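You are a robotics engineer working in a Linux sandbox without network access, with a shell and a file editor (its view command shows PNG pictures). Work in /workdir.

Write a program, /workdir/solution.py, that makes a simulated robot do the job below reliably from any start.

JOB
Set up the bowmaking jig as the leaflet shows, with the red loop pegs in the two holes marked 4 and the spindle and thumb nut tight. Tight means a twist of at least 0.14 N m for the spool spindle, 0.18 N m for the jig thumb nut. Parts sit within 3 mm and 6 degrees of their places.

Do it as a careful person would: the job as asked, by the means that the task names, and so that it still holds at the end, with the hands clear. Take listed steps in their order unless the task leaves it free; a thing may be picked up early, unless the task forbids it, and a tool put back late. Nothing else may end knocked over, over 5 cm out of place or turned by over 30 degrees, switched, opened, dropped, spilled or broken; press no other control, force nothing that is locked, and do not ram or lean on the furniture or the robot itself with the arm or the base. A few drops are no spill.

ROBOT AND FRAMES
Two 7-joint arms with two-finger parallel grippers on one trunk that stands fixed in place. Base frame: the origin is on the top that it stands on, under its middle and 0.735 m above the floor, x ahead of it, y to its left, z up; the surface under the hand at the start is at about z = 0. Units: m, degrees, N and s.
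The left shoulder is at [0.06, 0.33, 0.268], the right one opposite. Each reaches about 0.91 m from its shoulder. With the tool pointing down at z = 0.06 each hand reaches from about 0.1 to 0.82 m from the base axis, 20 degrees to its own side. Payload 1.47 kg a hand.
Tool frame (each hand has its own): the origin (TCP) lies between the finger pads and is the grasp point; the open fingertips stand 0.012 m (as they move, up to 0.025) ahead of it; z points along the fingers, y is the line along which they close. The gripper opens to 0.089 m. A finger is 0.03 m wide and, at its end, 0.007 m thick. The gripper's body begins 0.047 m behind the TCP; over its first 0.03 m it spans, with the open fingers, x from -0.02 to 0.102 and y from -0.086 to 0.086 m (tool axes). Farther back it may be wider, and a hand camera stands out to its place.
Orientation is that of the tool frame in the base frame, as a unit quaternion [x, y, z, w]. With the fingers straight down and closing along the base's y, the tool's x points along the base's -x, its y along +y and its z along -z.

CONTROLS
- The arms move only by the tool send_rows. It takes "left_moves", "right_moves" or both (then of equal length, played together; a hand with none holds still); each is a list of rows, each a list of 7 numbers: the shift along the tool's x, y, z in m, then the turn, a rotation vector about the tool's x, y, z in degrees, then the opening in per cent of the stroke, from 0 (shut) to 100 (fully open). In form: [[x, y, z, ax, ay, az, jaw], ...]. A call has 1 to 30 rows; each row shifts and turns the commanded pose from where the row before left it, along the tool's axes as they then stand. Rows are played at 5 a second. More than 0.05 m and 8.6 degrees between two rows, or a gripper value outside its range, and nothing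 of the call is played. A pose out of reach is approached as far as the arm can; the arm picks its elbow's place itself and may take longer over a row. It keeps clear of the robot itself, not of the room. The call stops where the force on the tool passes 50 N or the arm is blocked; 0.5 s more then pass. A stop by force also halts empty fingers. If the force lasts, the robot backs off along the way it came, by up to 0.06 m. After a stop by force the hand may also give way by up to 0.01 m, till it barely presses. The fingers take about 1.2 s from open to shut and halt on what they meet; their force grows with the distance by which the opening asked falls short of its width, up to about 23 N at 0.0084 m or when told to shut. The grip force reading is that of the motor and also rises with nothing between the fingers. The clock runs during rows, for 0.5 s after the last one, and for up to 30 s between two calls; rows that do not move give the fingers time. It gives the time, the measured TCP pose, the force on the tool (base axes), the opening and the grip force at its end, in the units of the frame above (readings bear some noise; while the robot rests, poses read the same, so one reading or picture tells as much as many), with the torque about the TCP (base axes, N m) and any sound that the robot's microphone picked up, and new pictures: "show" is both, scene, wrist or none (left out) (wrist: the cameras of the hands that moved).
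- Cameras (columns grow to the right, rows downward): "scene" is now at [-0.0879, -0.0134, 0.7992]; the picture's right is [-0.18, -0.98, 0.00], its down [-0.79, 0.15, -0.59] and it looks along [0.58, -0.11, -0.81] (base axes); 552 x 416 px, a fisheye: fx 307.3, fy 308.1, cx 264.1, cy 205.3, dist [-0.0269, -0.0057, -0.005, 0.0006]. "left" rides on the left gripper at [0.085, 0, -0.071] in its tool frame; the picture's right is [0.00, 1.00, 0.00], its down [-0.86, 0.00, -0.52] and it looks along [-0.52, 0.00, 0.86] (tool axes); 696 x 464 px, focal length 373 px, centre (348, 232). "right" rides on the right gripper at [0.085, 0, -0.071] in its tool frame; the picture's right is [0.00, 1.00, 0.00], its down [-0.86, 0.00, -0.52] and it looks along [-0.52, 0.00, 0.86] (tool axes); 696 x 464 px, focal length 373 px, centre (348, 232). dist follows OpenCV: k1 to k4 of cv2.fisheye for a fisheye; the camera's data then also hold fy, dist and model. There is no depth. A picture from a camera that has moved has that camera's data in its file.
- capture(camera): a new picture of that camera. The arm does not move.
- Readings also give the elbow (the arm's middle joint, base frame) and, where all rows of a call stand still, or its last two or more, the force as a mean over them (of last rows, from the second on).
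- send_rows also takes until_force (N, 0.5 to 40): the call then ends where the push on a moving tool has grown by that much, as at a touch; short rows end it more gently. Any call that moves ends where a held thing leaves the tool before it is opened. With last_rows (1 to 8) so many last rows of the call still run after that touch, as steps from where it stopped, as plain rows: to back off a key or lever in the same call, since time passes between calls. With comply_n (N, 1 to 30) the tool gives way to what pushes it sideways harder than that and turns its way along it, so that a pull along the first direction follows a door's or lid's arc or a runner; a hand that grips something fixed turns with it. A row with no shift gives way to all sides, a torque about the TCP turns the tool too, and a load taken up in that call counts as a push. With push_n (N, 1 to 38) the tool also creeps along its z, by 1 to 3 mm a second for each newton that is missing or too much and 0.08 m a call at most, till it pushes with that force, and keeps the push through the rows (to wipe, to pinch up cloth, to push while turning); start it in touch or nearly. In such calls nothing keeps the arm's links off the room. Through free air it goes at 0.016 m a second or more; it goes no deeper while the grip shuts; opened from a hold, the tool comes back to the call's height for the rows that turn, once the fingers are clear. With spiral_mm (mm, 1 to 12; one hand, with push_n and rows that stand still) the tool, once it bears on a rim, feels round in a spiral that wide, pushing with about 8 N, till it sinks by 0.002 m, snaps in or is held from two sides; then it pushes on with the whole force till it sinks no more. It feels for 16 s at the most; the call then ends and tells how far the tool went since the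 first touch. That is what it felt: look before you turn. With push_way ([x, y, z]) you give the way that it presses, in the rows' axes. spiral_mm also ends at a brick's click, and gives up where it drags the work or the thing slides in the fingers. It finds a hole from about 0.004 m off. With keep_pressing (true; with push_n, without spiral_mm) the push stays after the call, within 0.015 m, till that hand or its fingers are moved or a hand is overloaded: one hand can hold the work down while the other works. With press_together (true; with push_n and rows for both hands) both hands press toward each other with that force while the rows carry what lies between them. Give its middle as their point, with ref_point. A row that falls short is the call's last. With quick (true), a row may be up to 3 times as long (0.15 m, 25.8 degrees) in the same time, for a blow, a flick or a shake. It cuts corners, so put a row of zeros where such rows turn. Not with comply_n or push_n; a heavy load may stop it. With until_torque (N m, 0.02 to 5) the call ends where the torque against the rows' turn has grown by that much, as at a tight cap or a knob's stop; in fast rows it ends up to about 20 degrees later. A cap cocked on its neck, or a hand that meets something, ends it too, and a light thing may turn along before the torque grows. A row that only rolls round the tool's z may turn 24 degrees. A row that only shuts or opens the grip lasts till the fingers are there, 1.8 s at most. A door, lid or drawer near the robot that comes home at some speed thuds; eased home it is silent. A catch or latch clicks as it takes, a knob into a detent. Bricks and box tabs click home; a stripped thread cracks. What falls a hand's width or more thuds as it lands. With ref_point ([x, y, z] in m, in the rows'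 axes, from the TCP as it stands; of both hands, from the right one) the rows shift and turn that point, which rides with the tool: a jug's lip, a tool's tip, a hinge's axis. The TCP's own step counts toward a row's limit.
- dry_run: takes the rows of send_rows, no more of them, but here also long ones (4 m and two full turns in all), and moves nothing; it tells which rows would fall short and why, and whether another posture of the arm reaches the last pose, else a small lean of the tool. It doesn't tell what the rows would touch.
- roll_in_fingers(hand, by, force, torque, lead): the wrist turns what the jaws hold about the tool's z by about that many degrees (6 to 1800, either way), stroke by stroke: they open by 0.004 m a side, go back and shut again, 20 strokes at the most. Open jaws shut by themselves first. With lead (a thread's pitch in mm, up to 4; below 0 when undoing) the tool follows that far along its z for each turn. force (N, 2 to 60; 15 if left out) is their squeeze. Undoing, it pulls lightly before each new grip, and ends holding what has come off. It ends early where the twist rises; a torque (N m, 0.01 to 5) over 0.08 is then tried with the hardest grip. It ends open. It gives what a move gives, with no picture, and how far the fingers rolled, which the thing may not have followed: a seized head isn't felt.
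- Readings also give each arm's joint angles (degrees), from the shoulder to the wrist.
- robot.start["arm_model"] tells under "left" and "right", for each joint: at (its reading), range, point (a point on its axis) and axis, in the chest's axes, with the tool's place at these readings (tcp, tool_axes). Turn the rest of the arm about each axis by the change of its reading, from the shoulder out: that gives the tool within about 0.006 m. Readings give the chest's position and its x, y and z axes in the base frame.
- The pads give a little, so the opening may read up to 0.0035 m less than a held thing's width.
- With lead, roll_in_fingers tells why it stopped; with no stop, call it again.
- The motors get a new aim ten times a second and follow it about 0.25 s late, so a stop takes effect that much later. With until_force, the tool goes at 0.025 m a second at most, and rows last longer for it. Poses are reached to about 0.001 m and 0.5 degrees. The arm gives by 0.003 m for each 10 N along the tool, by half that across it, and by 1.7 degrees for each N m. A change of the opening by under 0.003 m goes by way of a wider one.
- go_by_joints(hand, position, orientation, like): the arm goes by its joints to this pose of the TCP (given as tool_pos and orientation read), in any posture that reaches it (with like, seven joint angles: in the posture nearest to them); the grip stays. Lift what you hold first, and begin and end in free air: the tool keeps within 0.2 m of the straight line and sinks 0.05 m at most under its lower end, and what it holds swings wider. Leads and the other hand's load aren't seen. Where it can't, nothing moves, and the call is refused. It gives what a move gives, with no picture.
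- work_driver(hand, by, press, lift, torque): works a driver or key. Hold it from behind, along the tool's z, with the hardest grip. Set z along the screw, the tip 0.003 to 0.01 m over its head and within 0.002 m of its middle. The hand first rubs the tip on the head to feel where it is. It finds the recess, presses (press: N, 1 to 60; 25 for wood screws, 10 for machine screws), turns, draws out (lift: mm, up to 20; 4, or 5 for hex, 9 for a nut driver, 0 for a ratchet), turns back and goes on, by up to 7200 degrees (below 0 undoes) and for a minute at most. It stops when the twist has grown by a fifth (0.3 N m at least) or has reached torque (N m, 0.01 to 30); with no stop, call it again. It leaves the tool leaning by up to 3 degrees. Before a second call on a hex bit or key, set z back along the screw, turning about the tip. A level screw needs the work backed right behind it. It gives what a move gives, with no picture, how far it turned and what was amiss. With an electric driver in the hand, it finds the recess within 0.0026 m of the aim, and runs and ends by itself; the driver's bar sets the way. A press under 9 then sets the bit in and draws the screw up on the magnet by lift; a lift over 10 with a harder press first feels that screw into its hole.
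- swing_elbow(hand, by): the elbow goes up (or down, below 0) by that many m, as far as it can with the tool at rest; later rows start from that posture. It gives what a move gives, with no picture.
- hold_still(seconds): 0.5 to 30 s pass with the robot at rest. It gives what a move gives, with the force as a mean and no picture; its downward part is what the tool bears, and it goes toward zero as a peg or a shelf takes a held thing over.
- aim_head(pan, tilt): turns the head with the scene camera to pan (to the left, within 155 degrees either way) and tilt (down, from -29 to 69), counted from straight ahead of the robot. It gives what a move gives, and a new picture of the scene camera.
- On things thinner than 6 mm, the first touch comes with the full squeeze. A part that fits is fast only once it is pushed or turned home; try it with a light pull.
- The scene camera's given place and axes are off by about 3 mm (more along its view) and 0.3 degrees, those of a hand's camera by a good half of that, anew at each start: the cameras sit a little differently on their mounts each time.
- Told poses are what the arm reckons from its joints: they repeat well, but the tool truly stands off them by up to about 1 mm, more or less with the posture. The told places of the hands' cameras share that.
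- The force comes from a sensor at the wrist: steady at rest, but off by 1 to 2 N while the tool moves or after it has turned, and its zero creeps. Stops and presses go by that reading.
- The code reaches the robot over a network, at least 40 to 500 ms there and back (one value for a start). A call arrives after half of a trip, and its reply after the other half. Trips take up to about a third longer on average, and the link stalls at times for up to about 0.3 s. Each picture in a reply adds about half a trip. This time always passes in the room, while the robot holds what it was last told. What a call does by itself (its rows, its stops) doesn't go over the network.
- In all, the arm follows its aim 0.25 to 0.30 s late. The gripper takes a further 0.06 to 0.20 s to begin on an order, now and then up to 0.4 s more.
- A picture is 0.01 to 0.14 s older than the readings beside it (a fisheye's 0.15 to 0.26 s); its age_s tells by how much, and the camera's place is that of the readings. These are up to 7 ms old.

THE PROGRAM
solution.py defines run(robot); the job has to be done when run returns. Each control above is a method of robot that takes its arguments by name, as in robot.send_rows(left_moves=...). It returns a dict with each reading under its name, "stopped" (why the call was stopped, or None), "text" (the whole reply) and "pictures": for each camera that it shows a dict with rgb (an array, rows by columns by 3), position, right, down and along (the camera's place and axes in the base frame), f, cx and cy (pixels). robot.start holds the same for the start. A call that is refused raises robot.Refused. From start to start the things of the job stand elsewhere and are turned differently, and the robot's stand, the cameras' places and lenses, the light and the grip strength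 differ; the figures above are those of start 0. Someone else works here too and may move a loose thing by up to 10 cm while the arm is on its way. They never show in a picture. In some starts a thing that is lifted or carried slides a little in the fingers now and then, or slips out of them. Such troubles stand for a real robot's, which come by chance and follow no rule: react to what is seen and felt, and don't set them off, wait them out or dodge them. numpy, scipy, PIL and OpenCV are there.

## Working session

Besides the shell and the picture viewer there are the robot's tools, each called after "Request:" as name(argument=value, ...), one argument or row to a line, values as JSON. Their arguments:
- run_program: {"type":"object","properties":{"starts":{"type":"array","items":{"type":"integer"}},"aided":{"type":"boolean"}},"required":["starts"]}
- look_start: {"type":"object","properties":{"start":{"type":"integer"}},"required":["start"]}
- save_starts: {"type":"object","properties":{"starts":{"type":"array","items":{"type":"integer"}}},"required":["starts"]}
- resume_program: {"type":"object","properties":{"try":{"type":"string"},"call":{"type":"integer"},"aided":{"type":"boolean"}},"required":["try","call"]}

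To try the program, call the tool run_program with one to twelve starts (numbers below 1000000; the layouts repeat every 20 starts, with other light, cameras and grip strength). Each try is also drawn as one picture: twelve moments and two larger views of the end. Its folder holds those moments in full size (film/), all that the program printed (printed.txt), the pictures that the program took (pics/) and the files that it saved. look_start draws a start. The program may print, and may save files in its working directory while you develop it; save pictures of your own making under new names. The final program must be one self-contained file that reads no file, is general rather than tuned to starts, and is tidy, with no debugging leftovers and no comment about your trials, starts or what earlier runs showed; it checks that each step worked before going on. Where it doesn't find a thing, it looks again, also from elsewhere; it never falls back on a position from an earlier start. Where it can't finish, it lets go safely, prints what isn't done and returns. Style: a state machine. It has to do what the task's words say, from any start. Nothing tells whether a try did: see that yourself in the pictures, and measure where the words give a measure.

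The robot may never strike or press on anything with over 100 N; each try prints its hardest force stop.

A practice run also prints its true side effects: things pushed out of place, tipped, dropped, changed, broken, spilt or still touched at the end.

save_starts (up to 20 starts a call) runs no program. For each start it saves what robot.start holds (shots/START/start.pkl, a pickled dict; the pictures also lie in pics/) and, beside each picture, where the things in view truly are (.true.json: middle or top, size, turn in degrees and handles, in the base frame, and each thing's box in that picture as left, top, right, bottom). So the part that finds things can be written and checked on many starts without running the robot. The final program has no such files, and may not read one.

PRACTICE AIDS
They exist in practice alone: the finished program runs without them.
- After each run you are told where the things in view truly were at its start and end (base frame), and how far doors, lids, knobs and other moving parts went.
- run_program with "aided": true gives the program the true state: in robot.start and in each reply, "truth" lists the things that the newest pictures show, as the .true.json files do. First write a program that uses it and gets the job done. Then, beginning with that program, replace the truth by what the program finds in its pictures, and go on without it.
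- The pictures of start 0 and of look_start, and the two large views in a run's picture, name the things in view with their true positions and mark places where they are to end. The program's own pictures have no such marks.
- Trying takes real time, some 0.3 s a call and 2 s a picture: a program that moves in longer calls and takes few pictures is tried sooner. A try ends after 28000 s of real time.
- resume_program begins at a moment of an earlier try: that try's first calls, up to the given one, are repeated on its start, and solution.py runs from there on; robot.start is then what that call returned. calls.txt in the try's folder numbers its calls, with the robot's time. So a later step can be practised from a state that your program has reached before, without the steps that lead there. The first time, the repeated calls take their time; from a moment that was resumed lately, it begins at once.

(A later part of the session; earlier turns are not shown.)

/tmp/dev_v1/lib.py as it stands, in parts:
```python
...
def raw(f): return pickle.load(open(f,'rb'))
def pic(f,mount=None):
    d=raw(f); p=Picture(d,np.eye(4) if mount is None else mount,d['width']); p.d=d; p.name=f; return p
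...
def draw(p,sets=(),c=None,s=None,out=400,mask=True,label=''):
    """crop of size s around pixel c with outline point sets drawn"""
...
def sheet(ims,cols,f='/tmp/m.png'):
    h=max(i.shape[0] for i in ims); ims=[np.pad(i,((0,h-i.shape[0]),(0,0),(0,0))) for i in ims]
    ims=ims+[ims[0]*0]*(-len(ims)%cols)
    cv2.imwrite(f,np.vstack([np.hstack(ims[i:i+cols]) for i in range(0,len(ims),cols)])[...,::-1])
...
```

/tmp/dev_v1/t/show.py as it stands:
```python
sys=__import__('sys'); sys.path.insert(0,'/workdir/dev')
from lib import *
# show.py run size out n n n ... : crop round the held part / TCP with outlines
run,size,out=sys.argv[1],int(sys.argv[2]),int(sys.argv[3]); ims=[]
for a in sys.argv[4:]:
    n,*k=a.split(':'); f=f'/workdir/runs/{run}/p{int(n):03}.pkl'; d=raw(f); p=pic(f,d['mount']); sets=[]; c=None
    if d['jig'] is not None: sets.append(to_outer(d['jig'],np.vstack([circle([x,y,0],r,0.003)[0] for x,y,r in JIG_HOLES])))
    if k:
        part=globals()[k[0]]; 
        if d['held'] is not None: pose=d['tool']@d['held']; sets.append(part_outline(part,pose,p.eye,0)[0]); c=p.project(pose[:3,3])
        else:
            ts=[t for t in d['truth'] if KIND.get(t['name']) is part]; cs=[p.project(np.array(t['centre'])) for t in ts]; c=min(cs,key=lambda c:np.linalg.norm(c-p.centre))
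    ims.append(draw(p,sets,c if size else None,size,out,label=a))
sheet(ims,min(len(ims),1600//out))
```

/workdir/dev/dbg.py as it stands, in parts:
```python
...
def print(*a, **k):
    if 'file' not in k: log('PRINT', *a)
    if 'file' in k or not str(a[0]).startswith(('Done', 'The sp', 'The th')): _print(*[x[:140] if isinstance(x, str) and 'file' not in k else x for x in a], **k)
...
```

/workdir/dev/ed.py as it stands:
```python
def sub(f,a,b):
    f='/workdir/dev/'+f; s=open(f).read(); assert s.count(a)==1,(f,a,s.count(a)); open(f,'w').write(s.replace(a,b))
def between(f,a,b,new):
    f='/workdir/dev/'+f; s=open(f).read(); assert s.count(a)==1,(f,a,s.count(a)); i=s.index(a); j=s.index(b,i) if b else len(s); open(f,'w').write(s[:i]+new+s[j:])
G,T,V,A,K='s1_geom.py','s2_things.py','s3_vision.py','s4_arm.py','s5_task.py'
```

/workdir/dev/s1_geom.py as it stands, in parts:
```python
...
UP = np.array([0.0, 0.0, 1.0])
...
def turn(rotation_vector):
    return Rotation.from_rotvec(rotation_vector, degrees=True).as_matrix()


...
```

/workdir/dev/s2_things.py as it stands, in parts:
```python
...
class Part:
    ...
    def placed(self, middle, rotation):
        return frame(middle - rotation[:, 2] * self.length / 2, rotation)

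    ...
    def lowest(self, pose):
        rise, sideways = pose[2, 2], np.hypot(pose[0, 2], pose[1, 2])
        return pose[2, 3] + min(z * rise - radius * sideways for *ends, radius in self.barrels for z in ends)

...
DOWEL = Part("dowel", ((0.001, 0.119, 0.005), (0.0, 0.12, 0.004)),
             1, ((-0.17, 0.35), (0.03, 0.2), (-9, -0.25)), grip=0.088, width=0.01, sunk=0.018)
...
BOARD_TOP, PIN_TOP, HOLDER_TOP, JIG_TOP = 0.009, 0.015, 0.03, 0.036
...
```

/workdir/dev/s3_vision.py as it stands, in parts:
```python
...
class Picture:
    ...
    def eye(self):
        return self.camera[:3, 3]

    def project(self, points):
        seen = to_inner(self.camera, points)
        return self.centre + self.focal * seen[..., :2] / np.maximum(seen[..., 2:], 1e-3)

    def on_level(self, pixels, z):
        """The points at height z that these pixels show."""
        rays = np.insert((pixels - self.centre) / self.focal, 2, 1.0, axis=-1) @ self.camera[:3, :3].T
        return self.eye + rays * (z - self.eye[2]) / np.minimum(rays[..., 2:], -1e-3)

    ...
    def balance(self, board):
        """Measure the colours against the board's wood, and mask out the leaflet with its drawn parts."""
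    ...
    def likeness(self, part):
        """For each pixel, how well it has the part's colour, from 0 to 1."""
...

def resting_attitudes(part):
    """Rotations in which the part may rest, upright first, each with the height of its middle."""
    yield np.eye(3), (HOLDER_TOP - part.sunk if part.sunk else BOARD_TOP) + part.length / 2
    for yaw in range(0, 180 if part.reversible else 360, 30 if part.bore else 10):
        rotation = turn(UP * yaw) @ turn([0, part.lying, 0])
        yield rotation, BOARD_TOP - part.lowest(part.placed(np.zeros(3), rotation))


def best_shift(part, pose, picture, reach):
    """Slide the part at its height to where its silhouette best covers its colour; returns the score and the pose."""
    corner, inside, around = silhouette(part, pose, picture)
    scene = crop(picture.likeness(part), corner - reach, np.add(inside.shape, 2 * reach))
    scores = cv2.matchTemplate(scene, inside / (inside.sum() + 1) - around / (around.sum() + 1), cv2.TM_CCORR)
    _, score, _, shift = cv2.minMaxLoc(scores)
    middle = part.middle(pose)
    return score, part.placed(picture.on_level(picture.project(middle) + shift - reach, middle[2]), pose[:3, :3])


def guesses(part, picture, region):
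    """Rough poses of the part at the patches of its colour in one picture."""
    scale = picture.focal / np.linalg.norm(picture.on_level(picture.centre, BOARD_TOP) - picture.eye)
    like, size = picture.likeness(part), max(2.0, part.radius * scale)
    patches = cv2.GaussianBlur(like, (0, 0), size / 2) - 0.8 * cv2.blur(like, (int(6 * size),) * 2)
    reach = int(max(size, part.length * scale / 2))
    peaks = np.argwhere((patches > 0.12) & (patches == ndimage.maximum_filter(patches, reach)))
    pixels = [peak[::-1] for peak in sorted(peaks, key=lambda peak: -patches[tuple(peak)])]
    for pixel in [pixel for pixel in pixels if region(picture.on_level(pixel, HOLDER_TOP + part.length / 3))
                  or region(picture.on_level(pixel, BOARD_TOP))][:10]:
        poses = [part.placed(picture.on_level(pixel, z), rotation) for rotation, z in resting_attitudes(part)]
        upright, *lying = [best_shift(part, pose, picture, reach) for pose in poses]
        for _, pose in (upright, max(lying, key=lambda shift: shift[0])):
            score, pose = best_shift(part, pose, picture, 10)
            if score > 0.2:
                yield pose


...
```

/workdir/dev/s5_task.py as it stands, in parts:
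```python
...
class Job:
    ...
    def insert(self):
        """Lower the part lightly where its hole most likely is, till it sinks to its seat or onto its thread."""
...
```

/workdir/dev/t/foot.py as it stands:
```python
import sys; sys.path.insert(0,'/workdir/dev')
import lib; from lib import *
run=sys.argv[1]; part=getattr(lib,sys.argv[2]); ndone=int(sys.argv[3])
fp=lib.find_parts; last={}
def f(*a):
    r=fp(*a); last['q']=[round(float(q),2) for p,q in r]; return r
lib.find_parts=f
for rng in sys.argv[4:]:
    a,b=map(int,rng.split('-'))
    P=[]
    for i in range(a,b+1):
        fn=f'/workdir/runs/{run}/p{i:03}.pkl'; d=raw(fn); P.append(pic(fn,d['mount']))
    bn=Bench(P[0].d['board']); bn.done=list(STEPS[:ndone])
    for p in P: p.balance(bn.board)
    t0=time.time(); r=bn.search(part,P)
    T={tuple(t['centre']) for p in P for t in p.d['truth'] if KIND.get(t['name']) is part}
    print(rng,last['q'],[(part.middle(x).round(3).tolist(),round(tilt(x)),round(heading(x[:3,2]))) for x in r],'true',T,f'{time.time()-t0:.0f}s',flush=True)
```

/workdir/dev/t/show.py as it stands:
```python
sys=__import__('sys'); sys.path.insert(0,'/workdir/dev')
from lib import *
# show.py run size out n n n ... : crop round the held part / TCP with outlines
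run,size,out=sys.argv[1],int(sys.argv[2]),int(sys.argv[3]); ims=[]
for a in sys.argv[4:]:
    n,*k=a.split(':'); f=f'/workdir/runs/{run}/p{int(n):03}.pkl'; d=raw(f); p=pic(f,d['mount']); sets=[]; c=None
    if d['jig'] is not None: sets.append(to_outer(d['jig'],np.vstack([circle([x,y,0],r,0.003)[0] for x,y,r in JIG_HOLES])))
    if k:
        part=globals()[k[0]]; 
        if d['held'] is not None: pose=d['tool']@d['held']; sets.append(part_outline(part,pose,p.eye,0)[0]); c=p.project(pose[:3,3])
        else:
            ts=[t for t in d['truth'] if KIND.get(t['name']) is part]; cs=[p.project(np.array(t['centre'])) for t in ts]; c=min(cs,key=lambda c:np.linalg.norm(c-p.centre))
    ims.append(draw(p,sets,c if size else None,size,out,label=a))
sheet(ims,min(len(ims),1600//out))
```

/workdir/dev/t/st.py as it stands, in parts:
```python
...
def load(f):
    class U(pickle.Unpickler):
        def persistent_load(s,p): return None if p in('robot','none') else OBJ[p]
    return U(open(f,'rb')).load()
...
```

```bash
cd /workdir/dev; n=$(grep -n "DROP thumb nut" ../runs/027_start121/log.txt | cut -d: -f1); tail -n +$n ../runs/027_start121/log.txt | grep -v "look p.* 0.32 *\]" | grep -v "travelled\|noway\|objection" | sed 's/  */ /g' | cut -c1-210 | head -90
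```

```text
[1892s c937] DROP thumb nut [ 0.38 -0.214 0.163]
[1892s c937] PRINT MEASURE: DROPPED thumb nut
[1892s c937] RECOVER thumb nut
[1895s c939] SURVEY thumb nut
[1929s c966] TAKE_STOCK thumb nut
[1929s c966] search thumb nut [0.3] ['[ 0.345 -0.262 0.022] t90 e-t [-0.5 0.2 0.7] tilt 90'] 3.0s
[1929s c966] CHOOSE thumb nut
[1929s c966] plan ('right', 'yaw -81 tilt 15 w26+14', 'grip', [-11.0, -0.0, 21.0], False, [0.476, -0.341, 0.018], 'yaw 0 tilt 30') 0.3s
[1929s c966] LOCATE thumb nut
[1940s c971] look p146 right [ 0.395 -0.312 0.207] J [ 4 -25 0 145 0 60 48]
[1946s c975] look p147 right [ 0.374 -0.245 0.148] J [ 21 -22 -6 153 -2 49 -13]
[1946s c975] search thumb nut [0.47] ['[ 0.344 -0.262 0.022] t90 e-t [-0.6 -0.2 0.7] tilt 90'] 0.6s
[1946s c975] APPROACH thumb nut
[1946s c975] plan ('right', 'yaw 96 tilt 30 w26+5', 'grip', [6.0, 0.0, 24.0], False, [0.485, -0.341, 0.018], 'yaw 0 tilt 15') 0.4s
[1952s c977] PICK thumb nut
[1953s c979] look p148 right [ 0.347 -0.279 0.077] J [ 43 -19 -52 161 22 40 -122]
[1953s c979] search thumb nut [0.46] ['[ 0.345 -0.262 0.022] t90 e-t [-0.3 -0.2 0.7] tilt 90'] 1.1s
[1966s c986] shut 0.0259 25.1
[1968s c988] SET_DOWN thumb nut
[1983s c994] touch [0.4 0.3 8.4] z 0.0467 foot [ 104.8 -134.7 -17.5] F [0.3 0.1 0.7]
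[1986s c996] CHOOSE thumb nut
[1986s c996] plan ('right', 'yaw -0 tilt 30 w26+14', 'grip', [-0.0, -0.0, 21.0], False, [0.442, -0.441, 0.012], 'yaw -30 tilt 0') 0.4s
[1986s c996] LOCATE thumb nut
[1995s c1003] look p149 right [ 0.531 -0.291 0.208] J [ 14 2 -9 119 0 60 -40]
[2002s c1007] look p150 right [ 0.505 -0.364 0.148] J [ 10 2 -14 129 1 50 40]
[2002s c1007] search thumb nut [0.59] ['[ 0.488 -0.34 0.015] t0 e-t [ 0.4 -1.3 0. ] tilt 180'] 0.5s
[2002s c1007] APPROACH thumb nut
[2002s c1007] plan ('right', 'yaw 0 tilt 0 w26+14', 'grip', [0.0, 0.0, 21.0], True, [0.38, -0.205, 0.101], 'yaw -0 tilt 0') 0.5s
[2008s c1009] PICK thumb nut
[2009s c1011] look p151 right [ 0.488 -0.34 0.059] J [ 9 9 -10 137 2 34 -3]
[2009s c1011] search thumb nut [0.52] ['[ 0.488 -0.34 0.015] t0 e-t [ 0.4 -1.2 0. ] tilt 180'] 1.5s
[2021s c1017] shut 0.0259 24.9
[2024s c1019] MEASURE thumb nut
[2034s c1024] look p152 right [ 0.381 -0.215 0.162] J [ 17 -20 2 149 1 52 19]
[2034s c1024] jig 0.64 [380.4 -20.3 35.8] -0.1
[2041s c1026] touch [-0.2 1.1 12.4] z 0.138 foot [-0.2 -8.9 75.4] F [-0.2 -0.3 0.4]
[2043s c1029] look p153 right [ 0.38 -0.214 0.141] J [ 17 -18 3 151 1 47 19]
[2043s c1029] held [-0. 0.2 27.1] lean -1.2 e-t [-0.5 -0.7 -0.4] tilt 179
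[2043s c1029] jig 0.64 [380.8 -20.2 35.8] -0.14
[2043s c1029] INSERT thumb nut
[2053s c1035] ease 7.0 foot [-0. 0.5 69.3] F [ 0.4 -0.7 -0.1] 
[2053s c1035] SCREW thumb nut
[2117s c1036] roll 0.1 ['fingers rolled: 1040.0', 'strokes: 7'] [0.3811, -0.2047, 0.1338] J7 153.2
[2179s c1037] roll 0.1 ['fingers rolled: 940.0', 'strokes: 6'] [0.3811, -0.2044, 0.1354] J7 175.5
[2196s c1038] roll 0.1 ['fingers rolled: 0.0', 'strokes: 0', 'stopped: the grip shut on nothing'] [0.3794, -0.2018, 0.1378] J7 12.7
[2196s c1038] TIGHTEN thumb nut
[2198s c1039] roll 0.25 ['fingers rolled: 0.0', 'strokes: 0', 'stopped: the jaws are shut, and hold nothing'] [0.3794, -0.2019, 0.1378] J7 12.7
[2200s c1040] roll 0.25 ['fingers rolled: 0.0', 'strokes: 0', 'stopped: the jaws are shut, and hold nothing'] [0.3794, -0.2019, 0.1378] J7 12.7
[2202s c1041] roll 0.24 ['fingers rolled: 0.0', 'strokes: 0', 'stopped: the jaws are shut, and hold nothing'] [0.3794, -0.2019, 0.1378] J7 12.7
[2204s c1042] roll 0.22999999999999998 ['fingers rolled: 0.0', 'strokes: 0', 'stopped: the jaws are shut, and hold nothing'] [0.3794, -0.2019, 0.1378] J7 12.7
[2207s c1043] roll 0.22 ['fingers rolled: 0.0', 'strokes: 0', 'stopped: the jaws are shut, and hold nothing'] [0.3794, -0.2019, 0.1378] J7 12.7
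[2209s c1044] roll 0.21 ['fingers rolled: 0.0', 'strokes: 0', 'stopped: the jaws are shut, and hold nothing'] [0.3794, -0.2019, 0.1378] J7 12.7
[2211s c1045] roll 0.21 ['fingers rolled: 0.0', 'strokes: 0', 'stopped: the jaws are shut, and hold nothing'] [0.3794, -0.2019, 0.1378] J7 12.7
[2211s c1045] PRINT TIGHTEN: the thumb nut does not get tight
[2211s c1045] RECOVER thumb nut
[2214s c1047] SURVEY thumb nut
[2248s c1074] CALIBRATE thumb nut
[2255s c1078] look p162 left [ 0.38 -0.024 0.18 ] J [ 49 4 -1 120 0 56 -120]
[2261s c1081] look p163 left [ 0.38 -0.025 0.2 ] J [ 50 3 -2 118 0 59 0]
[2267s c1084] look p164 left [ 0.38 -0.025 0.18 ] J [ 51 4 -4 120 1 55 119]
[2267s c1084] jigfit 0.54
[2281s c1091] look p165 right [ 0.381 -0.025 0.18 ] J [ 39 -2 5 127 0 54 120]
[2287s c1094] look p166 right [ 0.381 -0.025 0.2 ] J [ 39 -3 4 126 0 58 0]
[2294s c1097] look p167 right [ 0.381 -0.025 0.181] J [ 40 -2 3 127 0 54 -120]
[2294s c1097] jigfit 0.55
[2294s c1097] cal right [380.4 -23.9 36. ] [ 0.3 -0.1 -6.2]
[2294s c1097] cal left [379.8 -23.2 36. ] [-2.4 2.1 -0.5]
[2294s c1097] TAKE_STOCK thumb nut
[2294s c1097] search thumb nut [0.36] ['[ 0.381 -0.21 0.108] t0 e-t [-0. -0.7 0.8] tilt 180'] 1.3s
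[2294s c1097] CHOOSE thumb nut
[2294s c1097] plan ('right', 'yaw 15 tilt 0 w26+14', 'grip', [0.0, 0.0, 21.0], True, [0.38, -0.209, 0.101], 'yaw -0 tilt 0') 0.7s
[2294s c1097] LOCATE thumb nut
[2303s c1103] look p168 right [ 0.431 -0.159 0.293] J [ 23 -13 1 120 0 73 -20]
[2310s c1107] look p169 right [ 0.405 -0.234 0.234] J [ 8 -22 7 137 3 64 58]
[2310s c1107] search thumb nut [0.55] ['[ 0.381 -0.21 0.108] t0 e-t [-0.1 -0.9 0.5] tilt 180'] 0.4s
[2310s c1107] APPROACH thumb nut
[2310s c1107] plan ('right', 'yaw 15 tilt 0 w26+14', 'grip', [0.0, 0.0, 21.0], True, [0.38, -0.209, 0.101], 'yaw -0 tilt 0') 1.0s
[2316s c1109] PICK thumb nut
[2318s c1111] look p170 right [ 0.382 -0.21 0.152] J [ 19 -19 2 149 1 50 5]
[2318s c1111] search thumb nut [0.5] ['[ 0.381 -0.21 0.107] t0 e-t [-0.2 -0.5 -0.2] tilt 180'] 0.7s
[2330s c1119] shut 0.0259 25.0
[2330s c1119] SCREW thumb nut
[2394s c1120] roll 0.1 ['fingers rolled: 1060.0', 'strokes: 7'] [0.3801, -0.2094, 0.1274] J7 155.6
[2455s c1121] roll 0.1 ['fingers rolled: 930.0', 'strokes: 6'] [0.381, -0.209, 0.1274] J7 175.4
[2516s c1122] roll 0.1 ['fingers rolled: 900.0', 'strokes: 6'] [0.3793, -0.209, 0.1262] J7 175.3
[2578s c1123] roll 0.1 ['fingers rolled: 900.0', 'strokes: 6'] [0.3804, -0.2095, 0.1271] J7 175.7
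[2578s c1123] PRINT SCREW: the thread does not take
[2578s c1123] RECOVER thumb nut
[2581s c1125] SURVEY thumb nut
[2615s c1152] TAKE_STOCK thumb nut
```

```bash
cd /workdir/dev; export OMP_NUM_THREADS=1; grep -n "NOTE" ../runs/027_start121/log.txt | cut -c1-160 | tail -20; grep "roll" ../runs/027_start121/log.txt | cut -c1-190 | sed -n '1,7p;21,30p'; echo; for r in 114 124 125 128; do grep "roll" ../runs/027_start$r/log.txt | tail -4| cut -c1-200; echo; done; python3 t/show.py 027_start121 260 400 153:NUT 168:NUT 169:NUT 170:NUT
```

```text
76:[261s c127]   NOTE ['heard: thud']
[1238s c578]   roll 0.1 ['fingers rolled: 1040.0', 'strokes: 7'] [0.3804, -0.205, 0.0925] J7 155.9
[1308s c579]   roll 0.1 ['fingers rolled: 1080.0', 'strokes: 7'] [0.3802, -0.205, 0.0894] J7 155.9
[1328s c580]   roll 0.1 ['fingers rolled: 21.0', 'strokes: 2', 'stopped: the twist at the wrist rose to the torque asked for'] [0.3799, -0.2052, 0.0891] J7 3.4
[1345s c583]   roll 0.21000000000000002 ['fingers rolled: 1.0', 'strokes: 2', 'stopped: the twist at the wrist rose to the torque asked for'] [0.3804, -0.2051, 0.0667] J7 15.7
[2117s c1036]   roll 0.1 ['fingers rolled: 1040.0', 'strokes: 7'] [0.3811, -0.2047, 0.1338] J7 153.2
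[2179s c1037]   roll 0.1 ['fingers rolled: 940.0', 'strokes: 6'] [0.3811, -0.2044, 0.1354] J7 175.5
[2196s c1038]   roll 0.1 ['fingers rolled: 0.0', 'strokes: 0', 'stopped: the grip shut on nothing'] [0.3794, -0.2018, 0.1378] J7 12.7
[2843s c1178]   roll 0.1 ['fingers rolled: 900.0', 'strokes: 6'] [0.3817, -0.2087, 0.1314] J7 175.4
[2905s c1179]   roll 0.1 ['fingers rolled: 900.0', 'strokes: 6'] [0.3805, -0.2083, 0.1326] J7 175.5
[3050s c1232]   roll 0.1 ['fingers rolled: 1080.0', 'strokes: 7'] [0.381, -0.2095, 0.1266] J7 169.9
[3112s c1233]   roll 0.1 ['fingers rolled: 910.0', 'strokes: 6'] [0.3807, -0.2089, 0.1276] J7 175.7
[3174s c1234]   roll 0.1 ['fingers rolled: 900.0', 'strokes: 6'] [0.3814, -0.2088, 0.1287] J7 175.5
[3235s c1235]   roll 0.1 ['fingers rolled: 900.0', 'strokes: 6'] [0.3812, -0.2088, 0.1307] J7 175.6
[3379s c1284]   roll 0.1 ['fingers rolled: 1080.0', 'strokes: 7'] [0.3812, -0.2086, 0.1284] J7 175.5
[3442s c1285]   roll 0.1 ['fingers rolled: 900.0', 'strokes: 6'] [0.3796, -0.2095, 0.1284] J7 175.4
[3504s c1286]   roll 0.1 ['fingers rolled: 900.0', 'strokes: 6'] [0.3804, -0.209, 0.1285] J7 175.8
[3566s c1287]   roll 0.1 ['fingers rolled: 900.0', 'strokes: 6'] [0.3803, -0.2091, 0.13] J7 175.4

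[1630s c707]   roll 0.1 ['fingers rolled: 1040.0', 'strokes: 7'] [0.4305, -0.2062, 0.1314] J7 156.0
[1691s c708]   roll 0.1 ['fingers rolled: 900.0', 'strokes: 6'] [0.4307, -0.2051, 0.1284] J7 156.2
[1726s c709]   roll 0.1 ['fingers rolled: 207.0', 'strokes: 4', 'stopped: the twist at the wrist rose to the torque asked for'] [0.4305, -0.2056, 0.1269] J7 -49.8
[1739s c710]   roll 0.25 ['fingers rolled: 1.0', 'strokes: 2', 'stopped: the twist at the wrist rose to the torque asked for'] [0.4305, -0.2055, 0.1267] J7 -33.1

[2030s c1072]   roll 0.1 ['fingers rolled: 1080.0', 'strokes: 7'] [0.3799, -0.205, 0.1309] J7 -107.4
[2093s c1073]   roll 0.1 ['fingers rolled: 960.0', 'strokes: 6'] [0.3791, -0.2047, 0.128] J7 -162.8
[2118s c1074]   roll 0.1 ['fingers rolled: 107.0', 'strokes: 3', 'stopped: the twist at the wrist rose to the torque asked for'] [0.3797, -0.2051, 0.1277] J7 -62.1
[2130s c1075]   roll 0.25 ['fingers rolled: 1.0', 'strokes: 2', 'stopped: the twist at the wrist rose to the torque asked for'] [0.3797, -0.2051, 0.1276] J7 -73.2

[2322s c985]   roll 0.1 ['fingers rolled: 1050.0', 'strokes: 7'] [0.3803, -0.1055, 0.1311] J7 151.4
[2384s c986]   roll 0.1 ['fingers rolled: 900.0', 'strokes: 6'] [0.3799, -0.1055, 0.1287] J7 151.9
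[2418s c987]   roll 0.1 ['fingers rolled: 182.0', 'strokes: 4', 'stopped: the twist at the wrist rose to the torque asked for'] [0.3798, -0.1057, 0.128] J7 -6.9
[2431s c988]   roll 0.25 ['fingers rolled: 17.0', 'strokes: 2', 'stopped: the twist at the wrist rose to the torque asked for'] [0.3801, -0.1055, 0.1278] J7 15.6

[2262s c1005]   roll 0.1 ['fingers rolled: 900.0', 'strokes: 6'] [0.4306, -0.1049, 0.1286] J7 151.7
[2296s c1006]   roll 0.1 ['fingers rolled: 206.0', 'strokes: 4', 'stopped: the twist at the wrist rose to the torque asked for'] [0.4305, -0.1044, 0.1274] J7 -57.0
[2312s c1007]   roll 0.25 ['fingers rolled: 58.0', 'strokes: 2', 'stopped: the twist at the wrist rose to the torque asked for'] [0.4306, -0.1047, 0.1273] J7 -12.0
[2324s c1008]   roll 0.25 ['fingers rolled: 1.0', 'strokes: 2', 'stopped: the twist at the wrist rose to the torque asked for'] [0.4309, -0.1044, 0.1271] J7 -8.8
```

View /tmp/m.png

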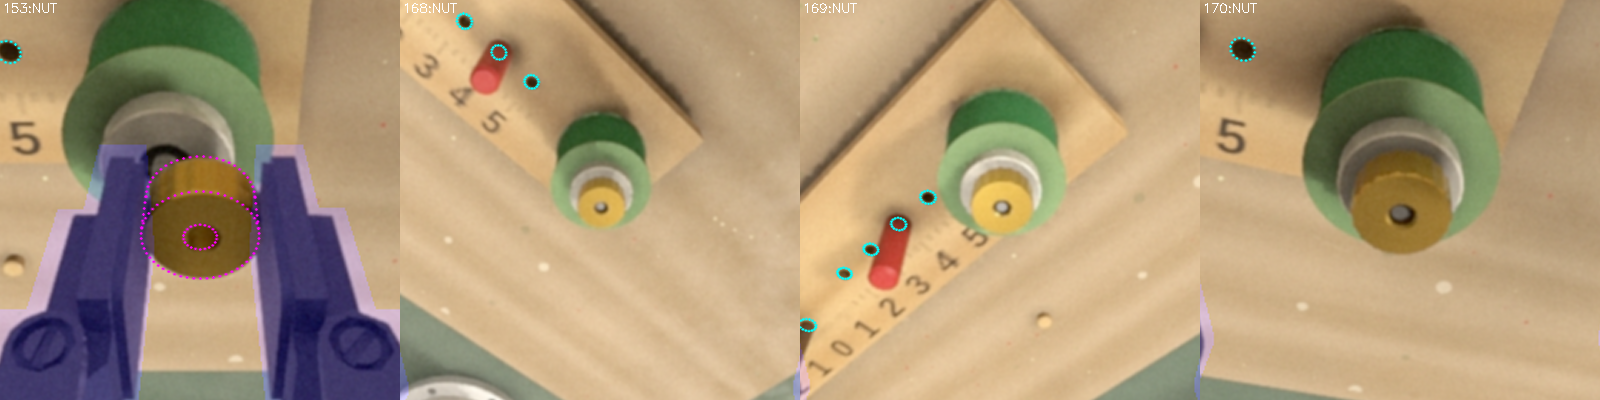

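```bash
cd /workdir; tail -5 runs/027_start121/printed.txt; grep -n "roll_in" runs/027_start121/calls.txt | sed -n 5,8p; grep -h "roll 0.1" runs/0[12]*/log.txt | grep -v stopped | sed 's/.*\] J7/J7/' | awk '{print int($2/10)*10}' | sort -n | uniq -c | tr '\n' ';'; echo; grep "roll 0.1" runs/0[12]*/log.txt | grep "J7 17[0-9]" | grep -v start121 | cut -c6-170 | head -20
```

```text
SCREW: the thread does not take
SCREW: the thread does not take
SCREW: the thread does not take
SCREW: the thread does not take
Not done: thumb nut tight on the spindle.
1036:1036 2116.8 s roll_in_fingers
1037:1037 2178.7 s roll_in_fingers
1038:1038 2195.5 s roll_in_fingers
1039:1039 2197.8 s roll_in_fingers
     13 -160;      2 -110;      8 -100;      1 30;      3 40;      1 130;     12 140;    145 150;      6 160;     56 170;
013_start19/log.txt:[924s c593]   roll 0.1 ['fingers rolled: 1080.0', 'strokes: 7'] [0.3788, -0.205, 0.0932] J7 175.3
013_start19/log.txt:[984s c594]   roll 0.1 ['fingers rolled: 900.0', 'strokes: 6'] [0.3797, -0.2052, 0.0902] J7 175.1
013_start19/log.txt:[1352s c776]   roll 0.1 ['fingers rolled: 1080.0', 'strokes: 7'] [0.3803, -0.205, 0.1316] J7 175.0
013_start19/log.txt:[1415s c777]   roll 0.1 ['fingers rolled: 900.0', 'strokes: 6'] [0.38, -0.2052, 0.1281] J7 175.7
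015_start53/log.txt:[566s c288]   roll 0.1 ['fingers rolled: 1070.0', 'strokes: 7'] [0.3799, -0.1558, 0.0935] J7 175.2
015_start53/log.txt:[637s c289]   roll 0.1 ['fingers rolled: 910.0', 'strokes: 8'] [0.3794, -0.1558, 0.0914] J7 175.3
015_start53/log.txt:[1025s c442]   roll 0.1 ['fingers rolled: 940.0', 'strokes: 6'] [0.3802, -0.1562, 0.1279] J7 175.4
016_start39/log.txt:[646s c293]   roll 0.1 ['fingers rolled: 1080.0', 'strokes: 7'] [0.3795, -0.205, 0.0916] J7 175.6
016_start39/log.txt:[707s c294]   roll 0.1 ['fingers rolled: 900.0', 'strokes: 6'] [0.3791, -0.2051, 0.0877] J7 175.3
016_start39/log.txt:[1150s c480]   roll 0.1 ['fingers rolled: 1080.0', 'strokes: 7'] [0.3801, -0.2048, 0.1294] J7 175.8
020_start59/log.txt:[648s c290]   roll 0.1 ['fingers rolled: 1080.0', 'strokes: 7'] [0.3805, -0.2046, 0.0946] J7 175.2
020_start59/log.txt:[708s c291]   roll 0.1 ['fingers rolled: 900.0', 'strokes: 6'] [0.3797, -0.2048, 0.0922] J7 175.3
020_start59/log.txt:[1086s c444]   roll 0.1 ['fingers rolled: 1080.0', 'strokes: 7'] [0.3803, -0.2047, 0.1341] J7 175.0
020_start59/log.txt:[1148s c445]   roll 0.1 ['fingers rolled: 900.0', 'strokes: 6'] [0.3808, -0.2051, 0.1326] J7 174.9
020_start64/log.txt:[878s c385]   roll 0.1 ['fingers rolled: 1050.0', 'strokes: 7'] [0.3798, -0.2059, 0.0906] J7 175.6
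027_start119/log.txt:[1563s c734]   roll 0.1 ['fingers rolled: 930.0', 'strokes: 8'] [0.3794, -0.2051, 0.0933] J7 175.4
027_start119/log.txt:[1624s c735]   roll 0.1 ['fingers rolled: 900.0', 'strokes: 6'] [0.3795, -0.2052, 0.0908] J7 175.4
027_start119/log.txt:[2254s c1034]   roll 0.1 ['fingers rolled: 1080.0', 'strokes: 7'] [0.3798, -0.2052, 0.131] J7 175.2
027_start119/log.txt:[2317s c1035]   roll 0.1 ['fingers rolled: 900.0', 'strokes: 6'] [0.379, -0.2053, 0.1289] J7 175.3
027_start124/log.txt:[1463s c755]   roll 0.1 ['fingers rolled: 930.0', 'strokes: 6'] [0.3801, -0.205, 0.0898] J7 175.7
```

```bash
cd /workdir; grep -h "seated thumb nut" runs/0[12]*/log.txt | awk '{print $NF}' | sort | uniq -c | tr '\n' ';'; echo; for p in washer spool dowel; do grep -h "seated $p True" runs/0[12]*/log.txt | awk '{print $NF}' | sort | uniq -c | tr '\n' ';'; echo; done; for f in runs/0[12]*/log.txt; do grep -B1 "SCREW thumb nut" $f | grep ease | head -1 | sed "s|^|${f:5:13} |; s/  */ /g" ; done | awk '{print $(NF-0)=="stop", $0}' | sed 's/\[[0-9]*s c[0-9]*\]//' | cut -c1-90 | sort | awk 'NR<8 || NR%6==0'; echo; for f in runs/0[12]*/log.txt; do grep -B1 "SCREW spindle" $f | grep ease | head -1 | sed "s|^|${f:5:13} |; s/  */ /g" ; done | grep -v stop | cut -c1-100; python3 - <<'E'
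import json,glob
for f in glob.glob('/workdir/shots/0/pics/*.true.json'):
    for t in json.load(open(f))['things']:
        if 'nut' in t['name']: print(t)
E
```

```text
     50 0;
     51 0;      1 180;
     52 0;      1 180;
    208 0;     15 180;
0 015_start7/lo  ease 7.0 foot [ 0.2 -1.2 71.3] F [-0.5 -1.4 2.6] 
0 027_start114/  ease 7.0 foot [-0.5 0.3 71. ] F [-0.9 1.1 1.7] 
0 027_start121/  ease 7.0 foot [-0. 0.5 69.3] F [ 0.4 -0.7 -0.1] 
1 015_start10/l  ease 7.0 foot [-0.5 -0.4 70.9] F [ 0.5 -0.4 -1. ] stop
1 015_start12/l  ease 7.0 foot [-0.5 -0.9 70.9] F [-0.3 -0.5 0.2] stop
1 015_start14/l  ease 7.0 foot [-0.2 0. 71.1] F [ 0.1 -0.1 -0.3] stop
1 015_start15/l  ease 7.0 foot [-0.7 0.2 71. ] F [ 0. -0.7 -1.3] stop
1 015_start53/l  ease 7.0 foot [-0.1 0.1 71.1] F [ 0.5 0.7 -0.7] stop
1 016_start26/l  ease 7.0 foot [-0.4 -0.8 71. ] F [-0.1 -1.8 -0.5] stop
1 020_start20/l  ease 7.0 foot [-0.1 -0.7 70.9] F [ 0. -0.3 0.2] stop
1 020_start51/l  ease 7.0 foot [-0.1 -0.7 71. ] F [ 0.9 -2.1 -1.3] stop
1 022_start103/  ease 7.0 foot [-0.7 -0.4 71. ] F [-0.3 -0.9 -0.8] stop
1 027_start125/  ease 7.0 foot [-0.1 0.2 71.1] F [-0.1 1.1 -1.1] stop

020_start45/l [576s c290] ease 7.0 foot [-0.2 0.2 6.2] F [2. 1.8 1. ] 
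020_start59/l [586s c289] ease 7.0 foot [-0.2 -0.2 6.2] F [ 1.5 -0.3 1.6] 
022_start100/ [1552s c835] ease 7.0 foot [ 0.7 -0.1 6.2] F [-0.6 -0.1 2.8] 
{'name': 'jig thumb nut', 'centre': [0.426, -0.345, 0.015], 'size': [0.026, 0.025, 0.012], 'yaw': 78.0, 'tilt': 0, 'foot_top_z': [0.009, 0.021], 'box': [333, 204, 342, 212]}
{'name': 'jig thumb nut', 'centre': [0.426, -0.345, 0.015], 'size': [0.026, 0.025, 0.012], 'yaw': 78.0, 'tilt': 0, 'foot_top_z': [0.009, 0.021], 'box': [151, 93, 184, 124]}
{'name': 'jig thumb nut', 'centre': [0.426, -0.345, 0.015], 'size': [0.026, 0.025, 0.012], 'yaw': 78.0, 'tilt': 0, 'foot_top_z': [0.009, 0.021]}
```

```bash
cd /workdir/dev; export OMP_NUM_THREADS=1; n=$(grep -n "DROP spindle" ../runs/027_start117/log.txt | cut -d: -f1); tail -n +$n ../runs/027_start117/log.txt | grep -v "look p.* 0.32 *\]" | grep -v "travelled\|noway\|objection\|search [wt]\|search spool\|SURVEY\|RECOVER\|TAKE_ST\|CHOOSE sp\|LOCATE sp" | sed 's/  */ /g' | cut -c1-170 | head -44
```

```text
[1841s c843] DROP spindle [ 0.386 -0.224 0.102]
[1841s c843] PRINT MEASURE: DROPPED spindle
[1881s c872] search spindle [0.27, 0.2] ['[ 0.385 -0.26 0.058] t0 e-t [ 1.7 -30.4 25.9] tilt 77'] 7.7s
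[1881s c872] plan ('right', 'yaw 15 tilt 0 w12+14', 'grip', [0.0, 0.0, 12.0], True, [0.379, -0.157, 0.036], 'yaw 30 tilt 0') 1.0s
[1916s c879] look p133 right [ 0.435 -0.21 0.243] J [ 17 -15 1 130 0 65 -27]
[1923s c883] look p134 right [ 0.409 -0.285 0.184] J [ 1 -20 6 144 3 55 51]
[1923s c883] search spindle [0.19] [] 0.9s
[1923s c883] PRINT LOCATE: the spindle is not where it was seen
[1962s c910] search spindle [0.26] ['[ 0.385 -0.259 0.056] t0 e-t [ 1.5 -29.4 23.7] tilt 77'] 5.7s
[1962s c910] plan ('right', 'yaw 15 tilt 0 w12+14', 'grip', [0.0, 0.0, 12.0], True, [0.379, -0.157, 0.036], 'yaw 30 tilt 0') 0.9s
[1993s c917] look p143 right [ 0.435 -0.209 0.242] J [ 17 -15 1 130 0 65 -27]
[2000s c921] look p144 right [ 0.409 -0.283 0.18 ] J [ 1 -19 6 144 2 55 51]
[2000s c921] search spindle [0.19] [] 1.1s
[2000s c921] PRINT LOCATE: the spindle is not where it was seen
[2040s c948] search spindle [0.31, 0.15] ['[ 0.387 -0.258 0.053] t9 e-t [ 3.7 -27.6 20.5] tilt 77'] 5.3s
[2040s c948] plan ('right', 'yaw 65 tilt 9 w12+14', 'grip', [-0.0, -0.0, 12.0], False, [0.479, -0.291, 0.009], 'yaw 0 tilt 0') 1.3s
[2072s c955] look p153 right [ 0.437 -0.308 0.238] J [ 3 -18 0 134 0 64 49]
[2080s c959] look p154 right [ 0.433 -0.212 0.165] J [ 16 0 5 126 -6 68 -21]
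[2080s c959] search spindle [0.2] [] 0.8s
[2080s c959] PRINT LOCATE: the spindle is not where it was seen
[2114s c980] look p160 left [0.45 0.29 0.321] J [ 13 -21 1 125 -15 73 78]
[2122s c986] search spindle [0.24, 0.21] [] 6.6s
[2122s c986] PRINT CHOOSE: no spindle is in sight
[2176s c1012] search spindle [0.25] [] 4.5s
[2176s c1012] PRINT CHOOSE: no spindle is in sight
[2210s c1024] look p174 right [ 0.36 -0.081 0.321] J [ 43 -26 2 130 -11 66 49]
[2231s c1038] search spindle [0.25, 0.14] ['[ 0.385 -0.263 0.052] t0 e-t [ 1.7 -32.6 20.5] tilt 77'] 6.1s
[2231s c1038] plan ('right', 'yaw 15 tilt 0 w12+14', 'grip', [-0.0, 0.0, 12.0], True, [0.379, -0.157, 0.036], 'yaw 30 tilt 0') 1.0s
[2264s c1045] look p179 right [ 0.435 -0.213 0.238] J [ 17 -15 0 131 0 64 -28]
[2271s c1049] look p180 right [ 0.409 -0.287 0.178] J [ 1 -20 6 145 2 54 50]
[2271s c1049] search spindle [0.21] [] 1.2s
[2271s c1049] PRINT LOCATE: the spindle is not where it was seen
[2309s c1076] search spindle [0.27, 0.21] ['[ 0.386 -0.264 0.053] t0 e-t [ 2.7 -33.6 21.5] tilt 77'] 6.0s
[2309s c1076] plan ('right', 'yaw 15 tilt 0 w12+14', 'grip', [0.0, 0.0, 12.0], True, [0.379, -0.157, 0.036], 'yaw 30 tilt 0') 1.3s
[2340s c1083] look p189 right [ 0.436 -0.213 0.238] J [ 17 -15 0 131 0 64 -27]
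[2348s c1087] look p190 right [ 0.41 -0.288 0.179] J [ 1 -19 6 145 3 55 50]
[2348s c1087] search spindle [0.18] [] 1.1s
[2348s c1087] PRINT LOCATE: the spindle is not where it was seen
[2388s c1114] search spindle [0.25] ['[ 0.385 -0.259 0.056] t0 e-t [ 1.5 -29.2 24.3] tilt 77'] 4.4s
[2388s c1114] plan ('right', 'yaw 15 tilt 0 w12+14', 'grip', [-0.0, 0.0, 12.0], True, [0.379, -0.157, 0.036], 'yaw 30 tilt 0') 0.7s
[2415s c1121] look p199 right [ 0.435 -0.21 0.242] J [ 17 -15 1 130 0 65 -27]
[2423s c1125] look p200 right [ 0.409 -0.283 0.182] J [ 1 -20 6 145 3 55 50]
[2423s c1125] search spindle [0.22] [] 0.8s
[2423s c1125] PRINT LOCATE: the spindle is not where it was seen
```

```bash
cd /workdir/dev; export OMP_NUM_THREADS=1; python3 t/show.py 027_start117 240 400 133:SPINDLE 134:SPINDLE 153:SPINDLE 154:SPINDLE
```

```text
(no output)
```

View /tmp/m.png

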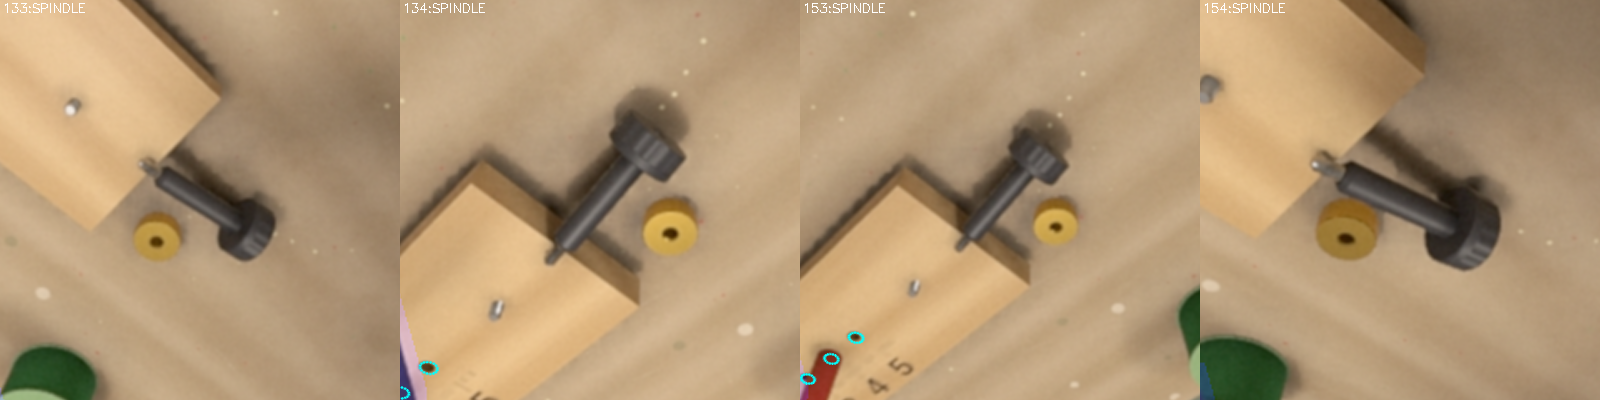

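```bash
cd /workdir/dev; export OMP_NUM_THREADS=1 OPENBLAS_NUM_THREADS=1; mkdir -p bak2; cp s*.py bak2/; python3 - <<'E'
from ed import *
between(V,'def resting_attitudes(part):','def best_shift(','''def resting_attitudes(part):
    """How the part may rest: upright, lying or propped up; each as the height of its middle and its rotations."""
    yield (HOLDER_TOP - part.sunk if part.sunk else BOARD_TOP) + part.length / 2, [np.eye(3)]
    yaws = range(0, 180 if part.reversible else 360, 30 if part.bore else 10)
    for slant in (0,) if part.bore else (0, -22, 22):
        rotations = [turn(UP * yaw) @ turn([0, part.lying + slant, 0]) for yaw in yaws]
        yield BOARD_TOP - part.lowest(part.placed(np.zeros(3), rotations[0])), rotations


''')
sub(V,'''        poses = [part.placed(picture.on_level(pixel, z), rotation) for rotation, z in resting_attitudes(part)]
        upright, *lying = [best_shift(part, pose, picture, reach) for pose in poses]
        for _, pose in (upright, max(lying, key=lambda shift: shift[0])):
            score, pose = best_shift(part, pose, picture, 10)
''','''        for z, rotations in resting_attitudes(part):
            poses = [part.placed(picture.on_level(pixel, z), rotation) for rotation in rotations]
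            _, pose = max((best_shift(part, pose, picture, reach) for pose in poses), key=lambda shift: shift[0])
            score, pose = best_shift(part, pose, picture, 10)
''')
E
python3 t/foot.py 027_start117 SPINDLE 4 125-132 133-134 135-142 143-144 145-152 153-154 155-162 & (n=$(grep -n "DROP dowel" ../runs/027_start118/log.txt | tail -1| cut -d: -f1); tail -n +$n ../runs/027_start118/log.txt | grep -v "travelled\|noway\|objection\|search [wtl]\|search sp\|SURVEY\|RECOVER\|TAKE_ST\|CHOOSE do\|LOCATE do\|look p.* 0.32[01]* *\]" | sed 's/  */ /g' | cut -c1-150 | head -36 ); wait
```

```text
[346s c184] DROP dowel [0.495 0.257 0.25 ]
[346s c184] PRINT MEASURE: DROPPED dowel
[374s c212] search dowel [0.44] ['[0.5 0.194 0.014] t90 e-t [ 4. -23.3 0.1] tilt 90'] 5.5s
[374s c212] plan ('left', 'yaw 96 tilt 45 w10+5', 'grip', [-11.0, 0.0, 24.0], True, [0.44, 0.079, 0.018], 'yaw -30 tilt 45') 0.3s
[414s c219] look p043 left [0.45 0.144 0.2 ] J [ 21 -5 5 128 0 58 -110]
[420s c223] look p044 left [0.524 0.168 0.14 ] J [ 19 10 0 120 0 50 -26]
[420s c223] search dowel [0.09, 0.07] [] 3.0s
[420s c223] PRINT LOCATE: the dowel is not where it was seen
[431s c230] look p046 left [0.45 0.29 0.319] J [ 7 -29 0 133 -2 61 8]
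[452s c250] search dowel [0.12, 0.11] [] 14.6s
[452s c250] PRINT CHOOSE: no dowel is in sight
[510s c276] search dowel [0.32, 0.11] ['[0.502 0.18 0.014] t90 e-t [ 5.9 -37.2 0.1] tilt 90'] 13.2s
[510s c276] plan ('left', 'yaw 96 tilt 45 w10+5', 'grip', [-11.0, -0.0, 24.0], True, [0.44, 0.079, 0.018], 'yaw -30 tilt 45') 0.3s
[549s c281] look p061 left [0.452 0.13 0.199] J [ 32 -4 -5 126 0 58 -108]
[555s c285] look p062 left [0.526 0.155 0.139] J [ 29 12 -9 118 3 51 -26]
[555s c285] search dowel [0.45, 0.13] ['[0.499 0.203 0.014] t90 e-t [ 3.2 -14.5 0.1] tilt 90'] 2.5s
[555s c285] APPROACH dowel
[555s c285] plan ('left', 'yaw -84 tilt 45 w10+5', 'grip', [-11.0, -0.0, 24.0], True, [0.44, 0.079, 0.018], 'yaw -30 tilt 45') 0.3s
[563s c287] PICK dowel
[564s c289] look p063 left [0.496 0.239 0.079] J [ 2 14 -7 134 64 54 -138]
[564s c289] search dowel [0.08] [] 2.9s
[573s c295] look p064 left [0.449 0.152 0.199] J [ 22 -6 3 129 0 58 -111]
[579s c299] look p065 left [0.524 0.178 0.14 ] J [ 19 9 -1 121 0 50 -27]
[579s c299] search dowel [0.25, 0.08] ['[0.503 0.168 0.014] t90 e-t [ 7.1 -48.5 0.1] tilt 90'] 2.8s
[579s c299] APPROACH dowel
[579s c299] plan ('left', 'yaw 96 tilt 45 w10+5', 'grip', [-11.0, -0.0, 24.0], True, [0.44, 0.079, 0.018], 'yaw -30 tilt 45') 0.5s
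[588s c301] PICK dowel
[589s c303] look p066 left [0.507 0.132 0.142] J [ 55 34 -21 91 -21 87 137]
[589s c303] search dowel [0.39, 0.17] ['[0.501 0.191 0.014] t90 e-t [ 4.5 -25.9 0.1] tilt 90'] 4.0s
[602s c309] look p067 left [0.451 0.141 0.199] J [ 31 -5 -5 127 0 58 -109]
[609s c313] look p068 left [0.525 0.166 0.14 ] J [ 28 10 -9 120 2 50 -28]
[609s c313] search dowel [0.43, 0.07] ['[0.499 0.201 0.014] t90 e-t [ 3.4 -16. 0.1] tilt 90'] 2.6s
[609s c313] APPROACH dowel
[609s c313] plan ('left', 'yaw -84 tilt 45 w10+5', 'grip', [-11.0, 0.0, 24.0], True, [0.44, 0.079, 0.018], 'yaw -30 tilt 45') 0.4s
[617s c315] PICK dowel
[618s c317] look p069 left [0.496 0.237 0.078] J [ -3 14 -3 134 63 53 -138]
125-132 [0.58] [([0.383, -0.231, 0.031], 79, 93)] true {(0.383, -0.23, 0.032)} 10s
133-134 [0.61] [([0.383, -0.231, 0.032], 79, 93)] true {(0.383, -0.23, 0.032)} 2s
135-142 [0.6] [([0.383, -0.231, 0.032], 78, 93)] true {(0.383, -0.23, 0.032)} 10s
143-144 [0.6] [([0.383, -0.23, 0.031], 79, 93)] true {(0.383, -0.23, 0.032)} 2s
145-152 [0.59] [([0.383, -0.231, 0.032], 77, 93)] true {(0.383, -0.23, 0.032)} 8s
153-154 [0.57, 0.17] [([0.383, -0.231, 0.032], 77, 93)] true {(0.383, -0.23, 0.032)} 2s
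155-162 [0.57] [([0.383, -0.231, 0.031], 79, 93)] true {(0.383, -0.23, 0.032)} 11s
```

```bash
cd /workdir/dev; export OMP_NUM_THREADS=1 OPENBLAS_NUM_THREADS=1; cat > /tmp/v.py <<'E'
import sys; sys.path.insert(0,'/workdir/dev')
from lib import *
ims=[];L=[]
for n in (43,44,62,66):
    f=f'/workdir/runs/027_start118/p{n:03}.pkl'; d=raw(f); p=pic(f,d['mount']); p.balance(d['board']); c=p.project(np.array([.496,.217,.014]))
    ims.append(draw(p,[],c,330,390,label=str(n))); p.rgb=np.dstack([p.likeness(DOWEL)*255]*3); L.append(draw(p,[],c,330,390))
sheet(ims+L,4)
E
python3 /tmp/v.py; python3 t/foot.py 027_start118 DOWEL 1 43-44 61-62 64-65 67-68
```

```text
43-44 [0.38, 0.28] [([0.341, 0.067, 0.032], 71, 9)] true {(0.421, 0.08, 0.078), (0.496, 0.217, 0.014)} 6s
61-62 [0.41, 0.24] [([0.299, 0.071, 0.036], 70, 4)] true {(0.421, 0.08, 0.078), (0.496, 0.217, 0.014)} 5s
64-65 [0.37, 0.24] [([0.368, 0.068, 0.03], 71, 12)] true {(0.421, 0.08, 0.078), (0.496, 0.217, 0.014)} 5s
67-68 [0.33, 0.28] [([0.348, 0.07, 0.033], 72, 8)] true {(0.421, 0.08, 0.078), (0.496, 0.217, 0.014)} 4s
```

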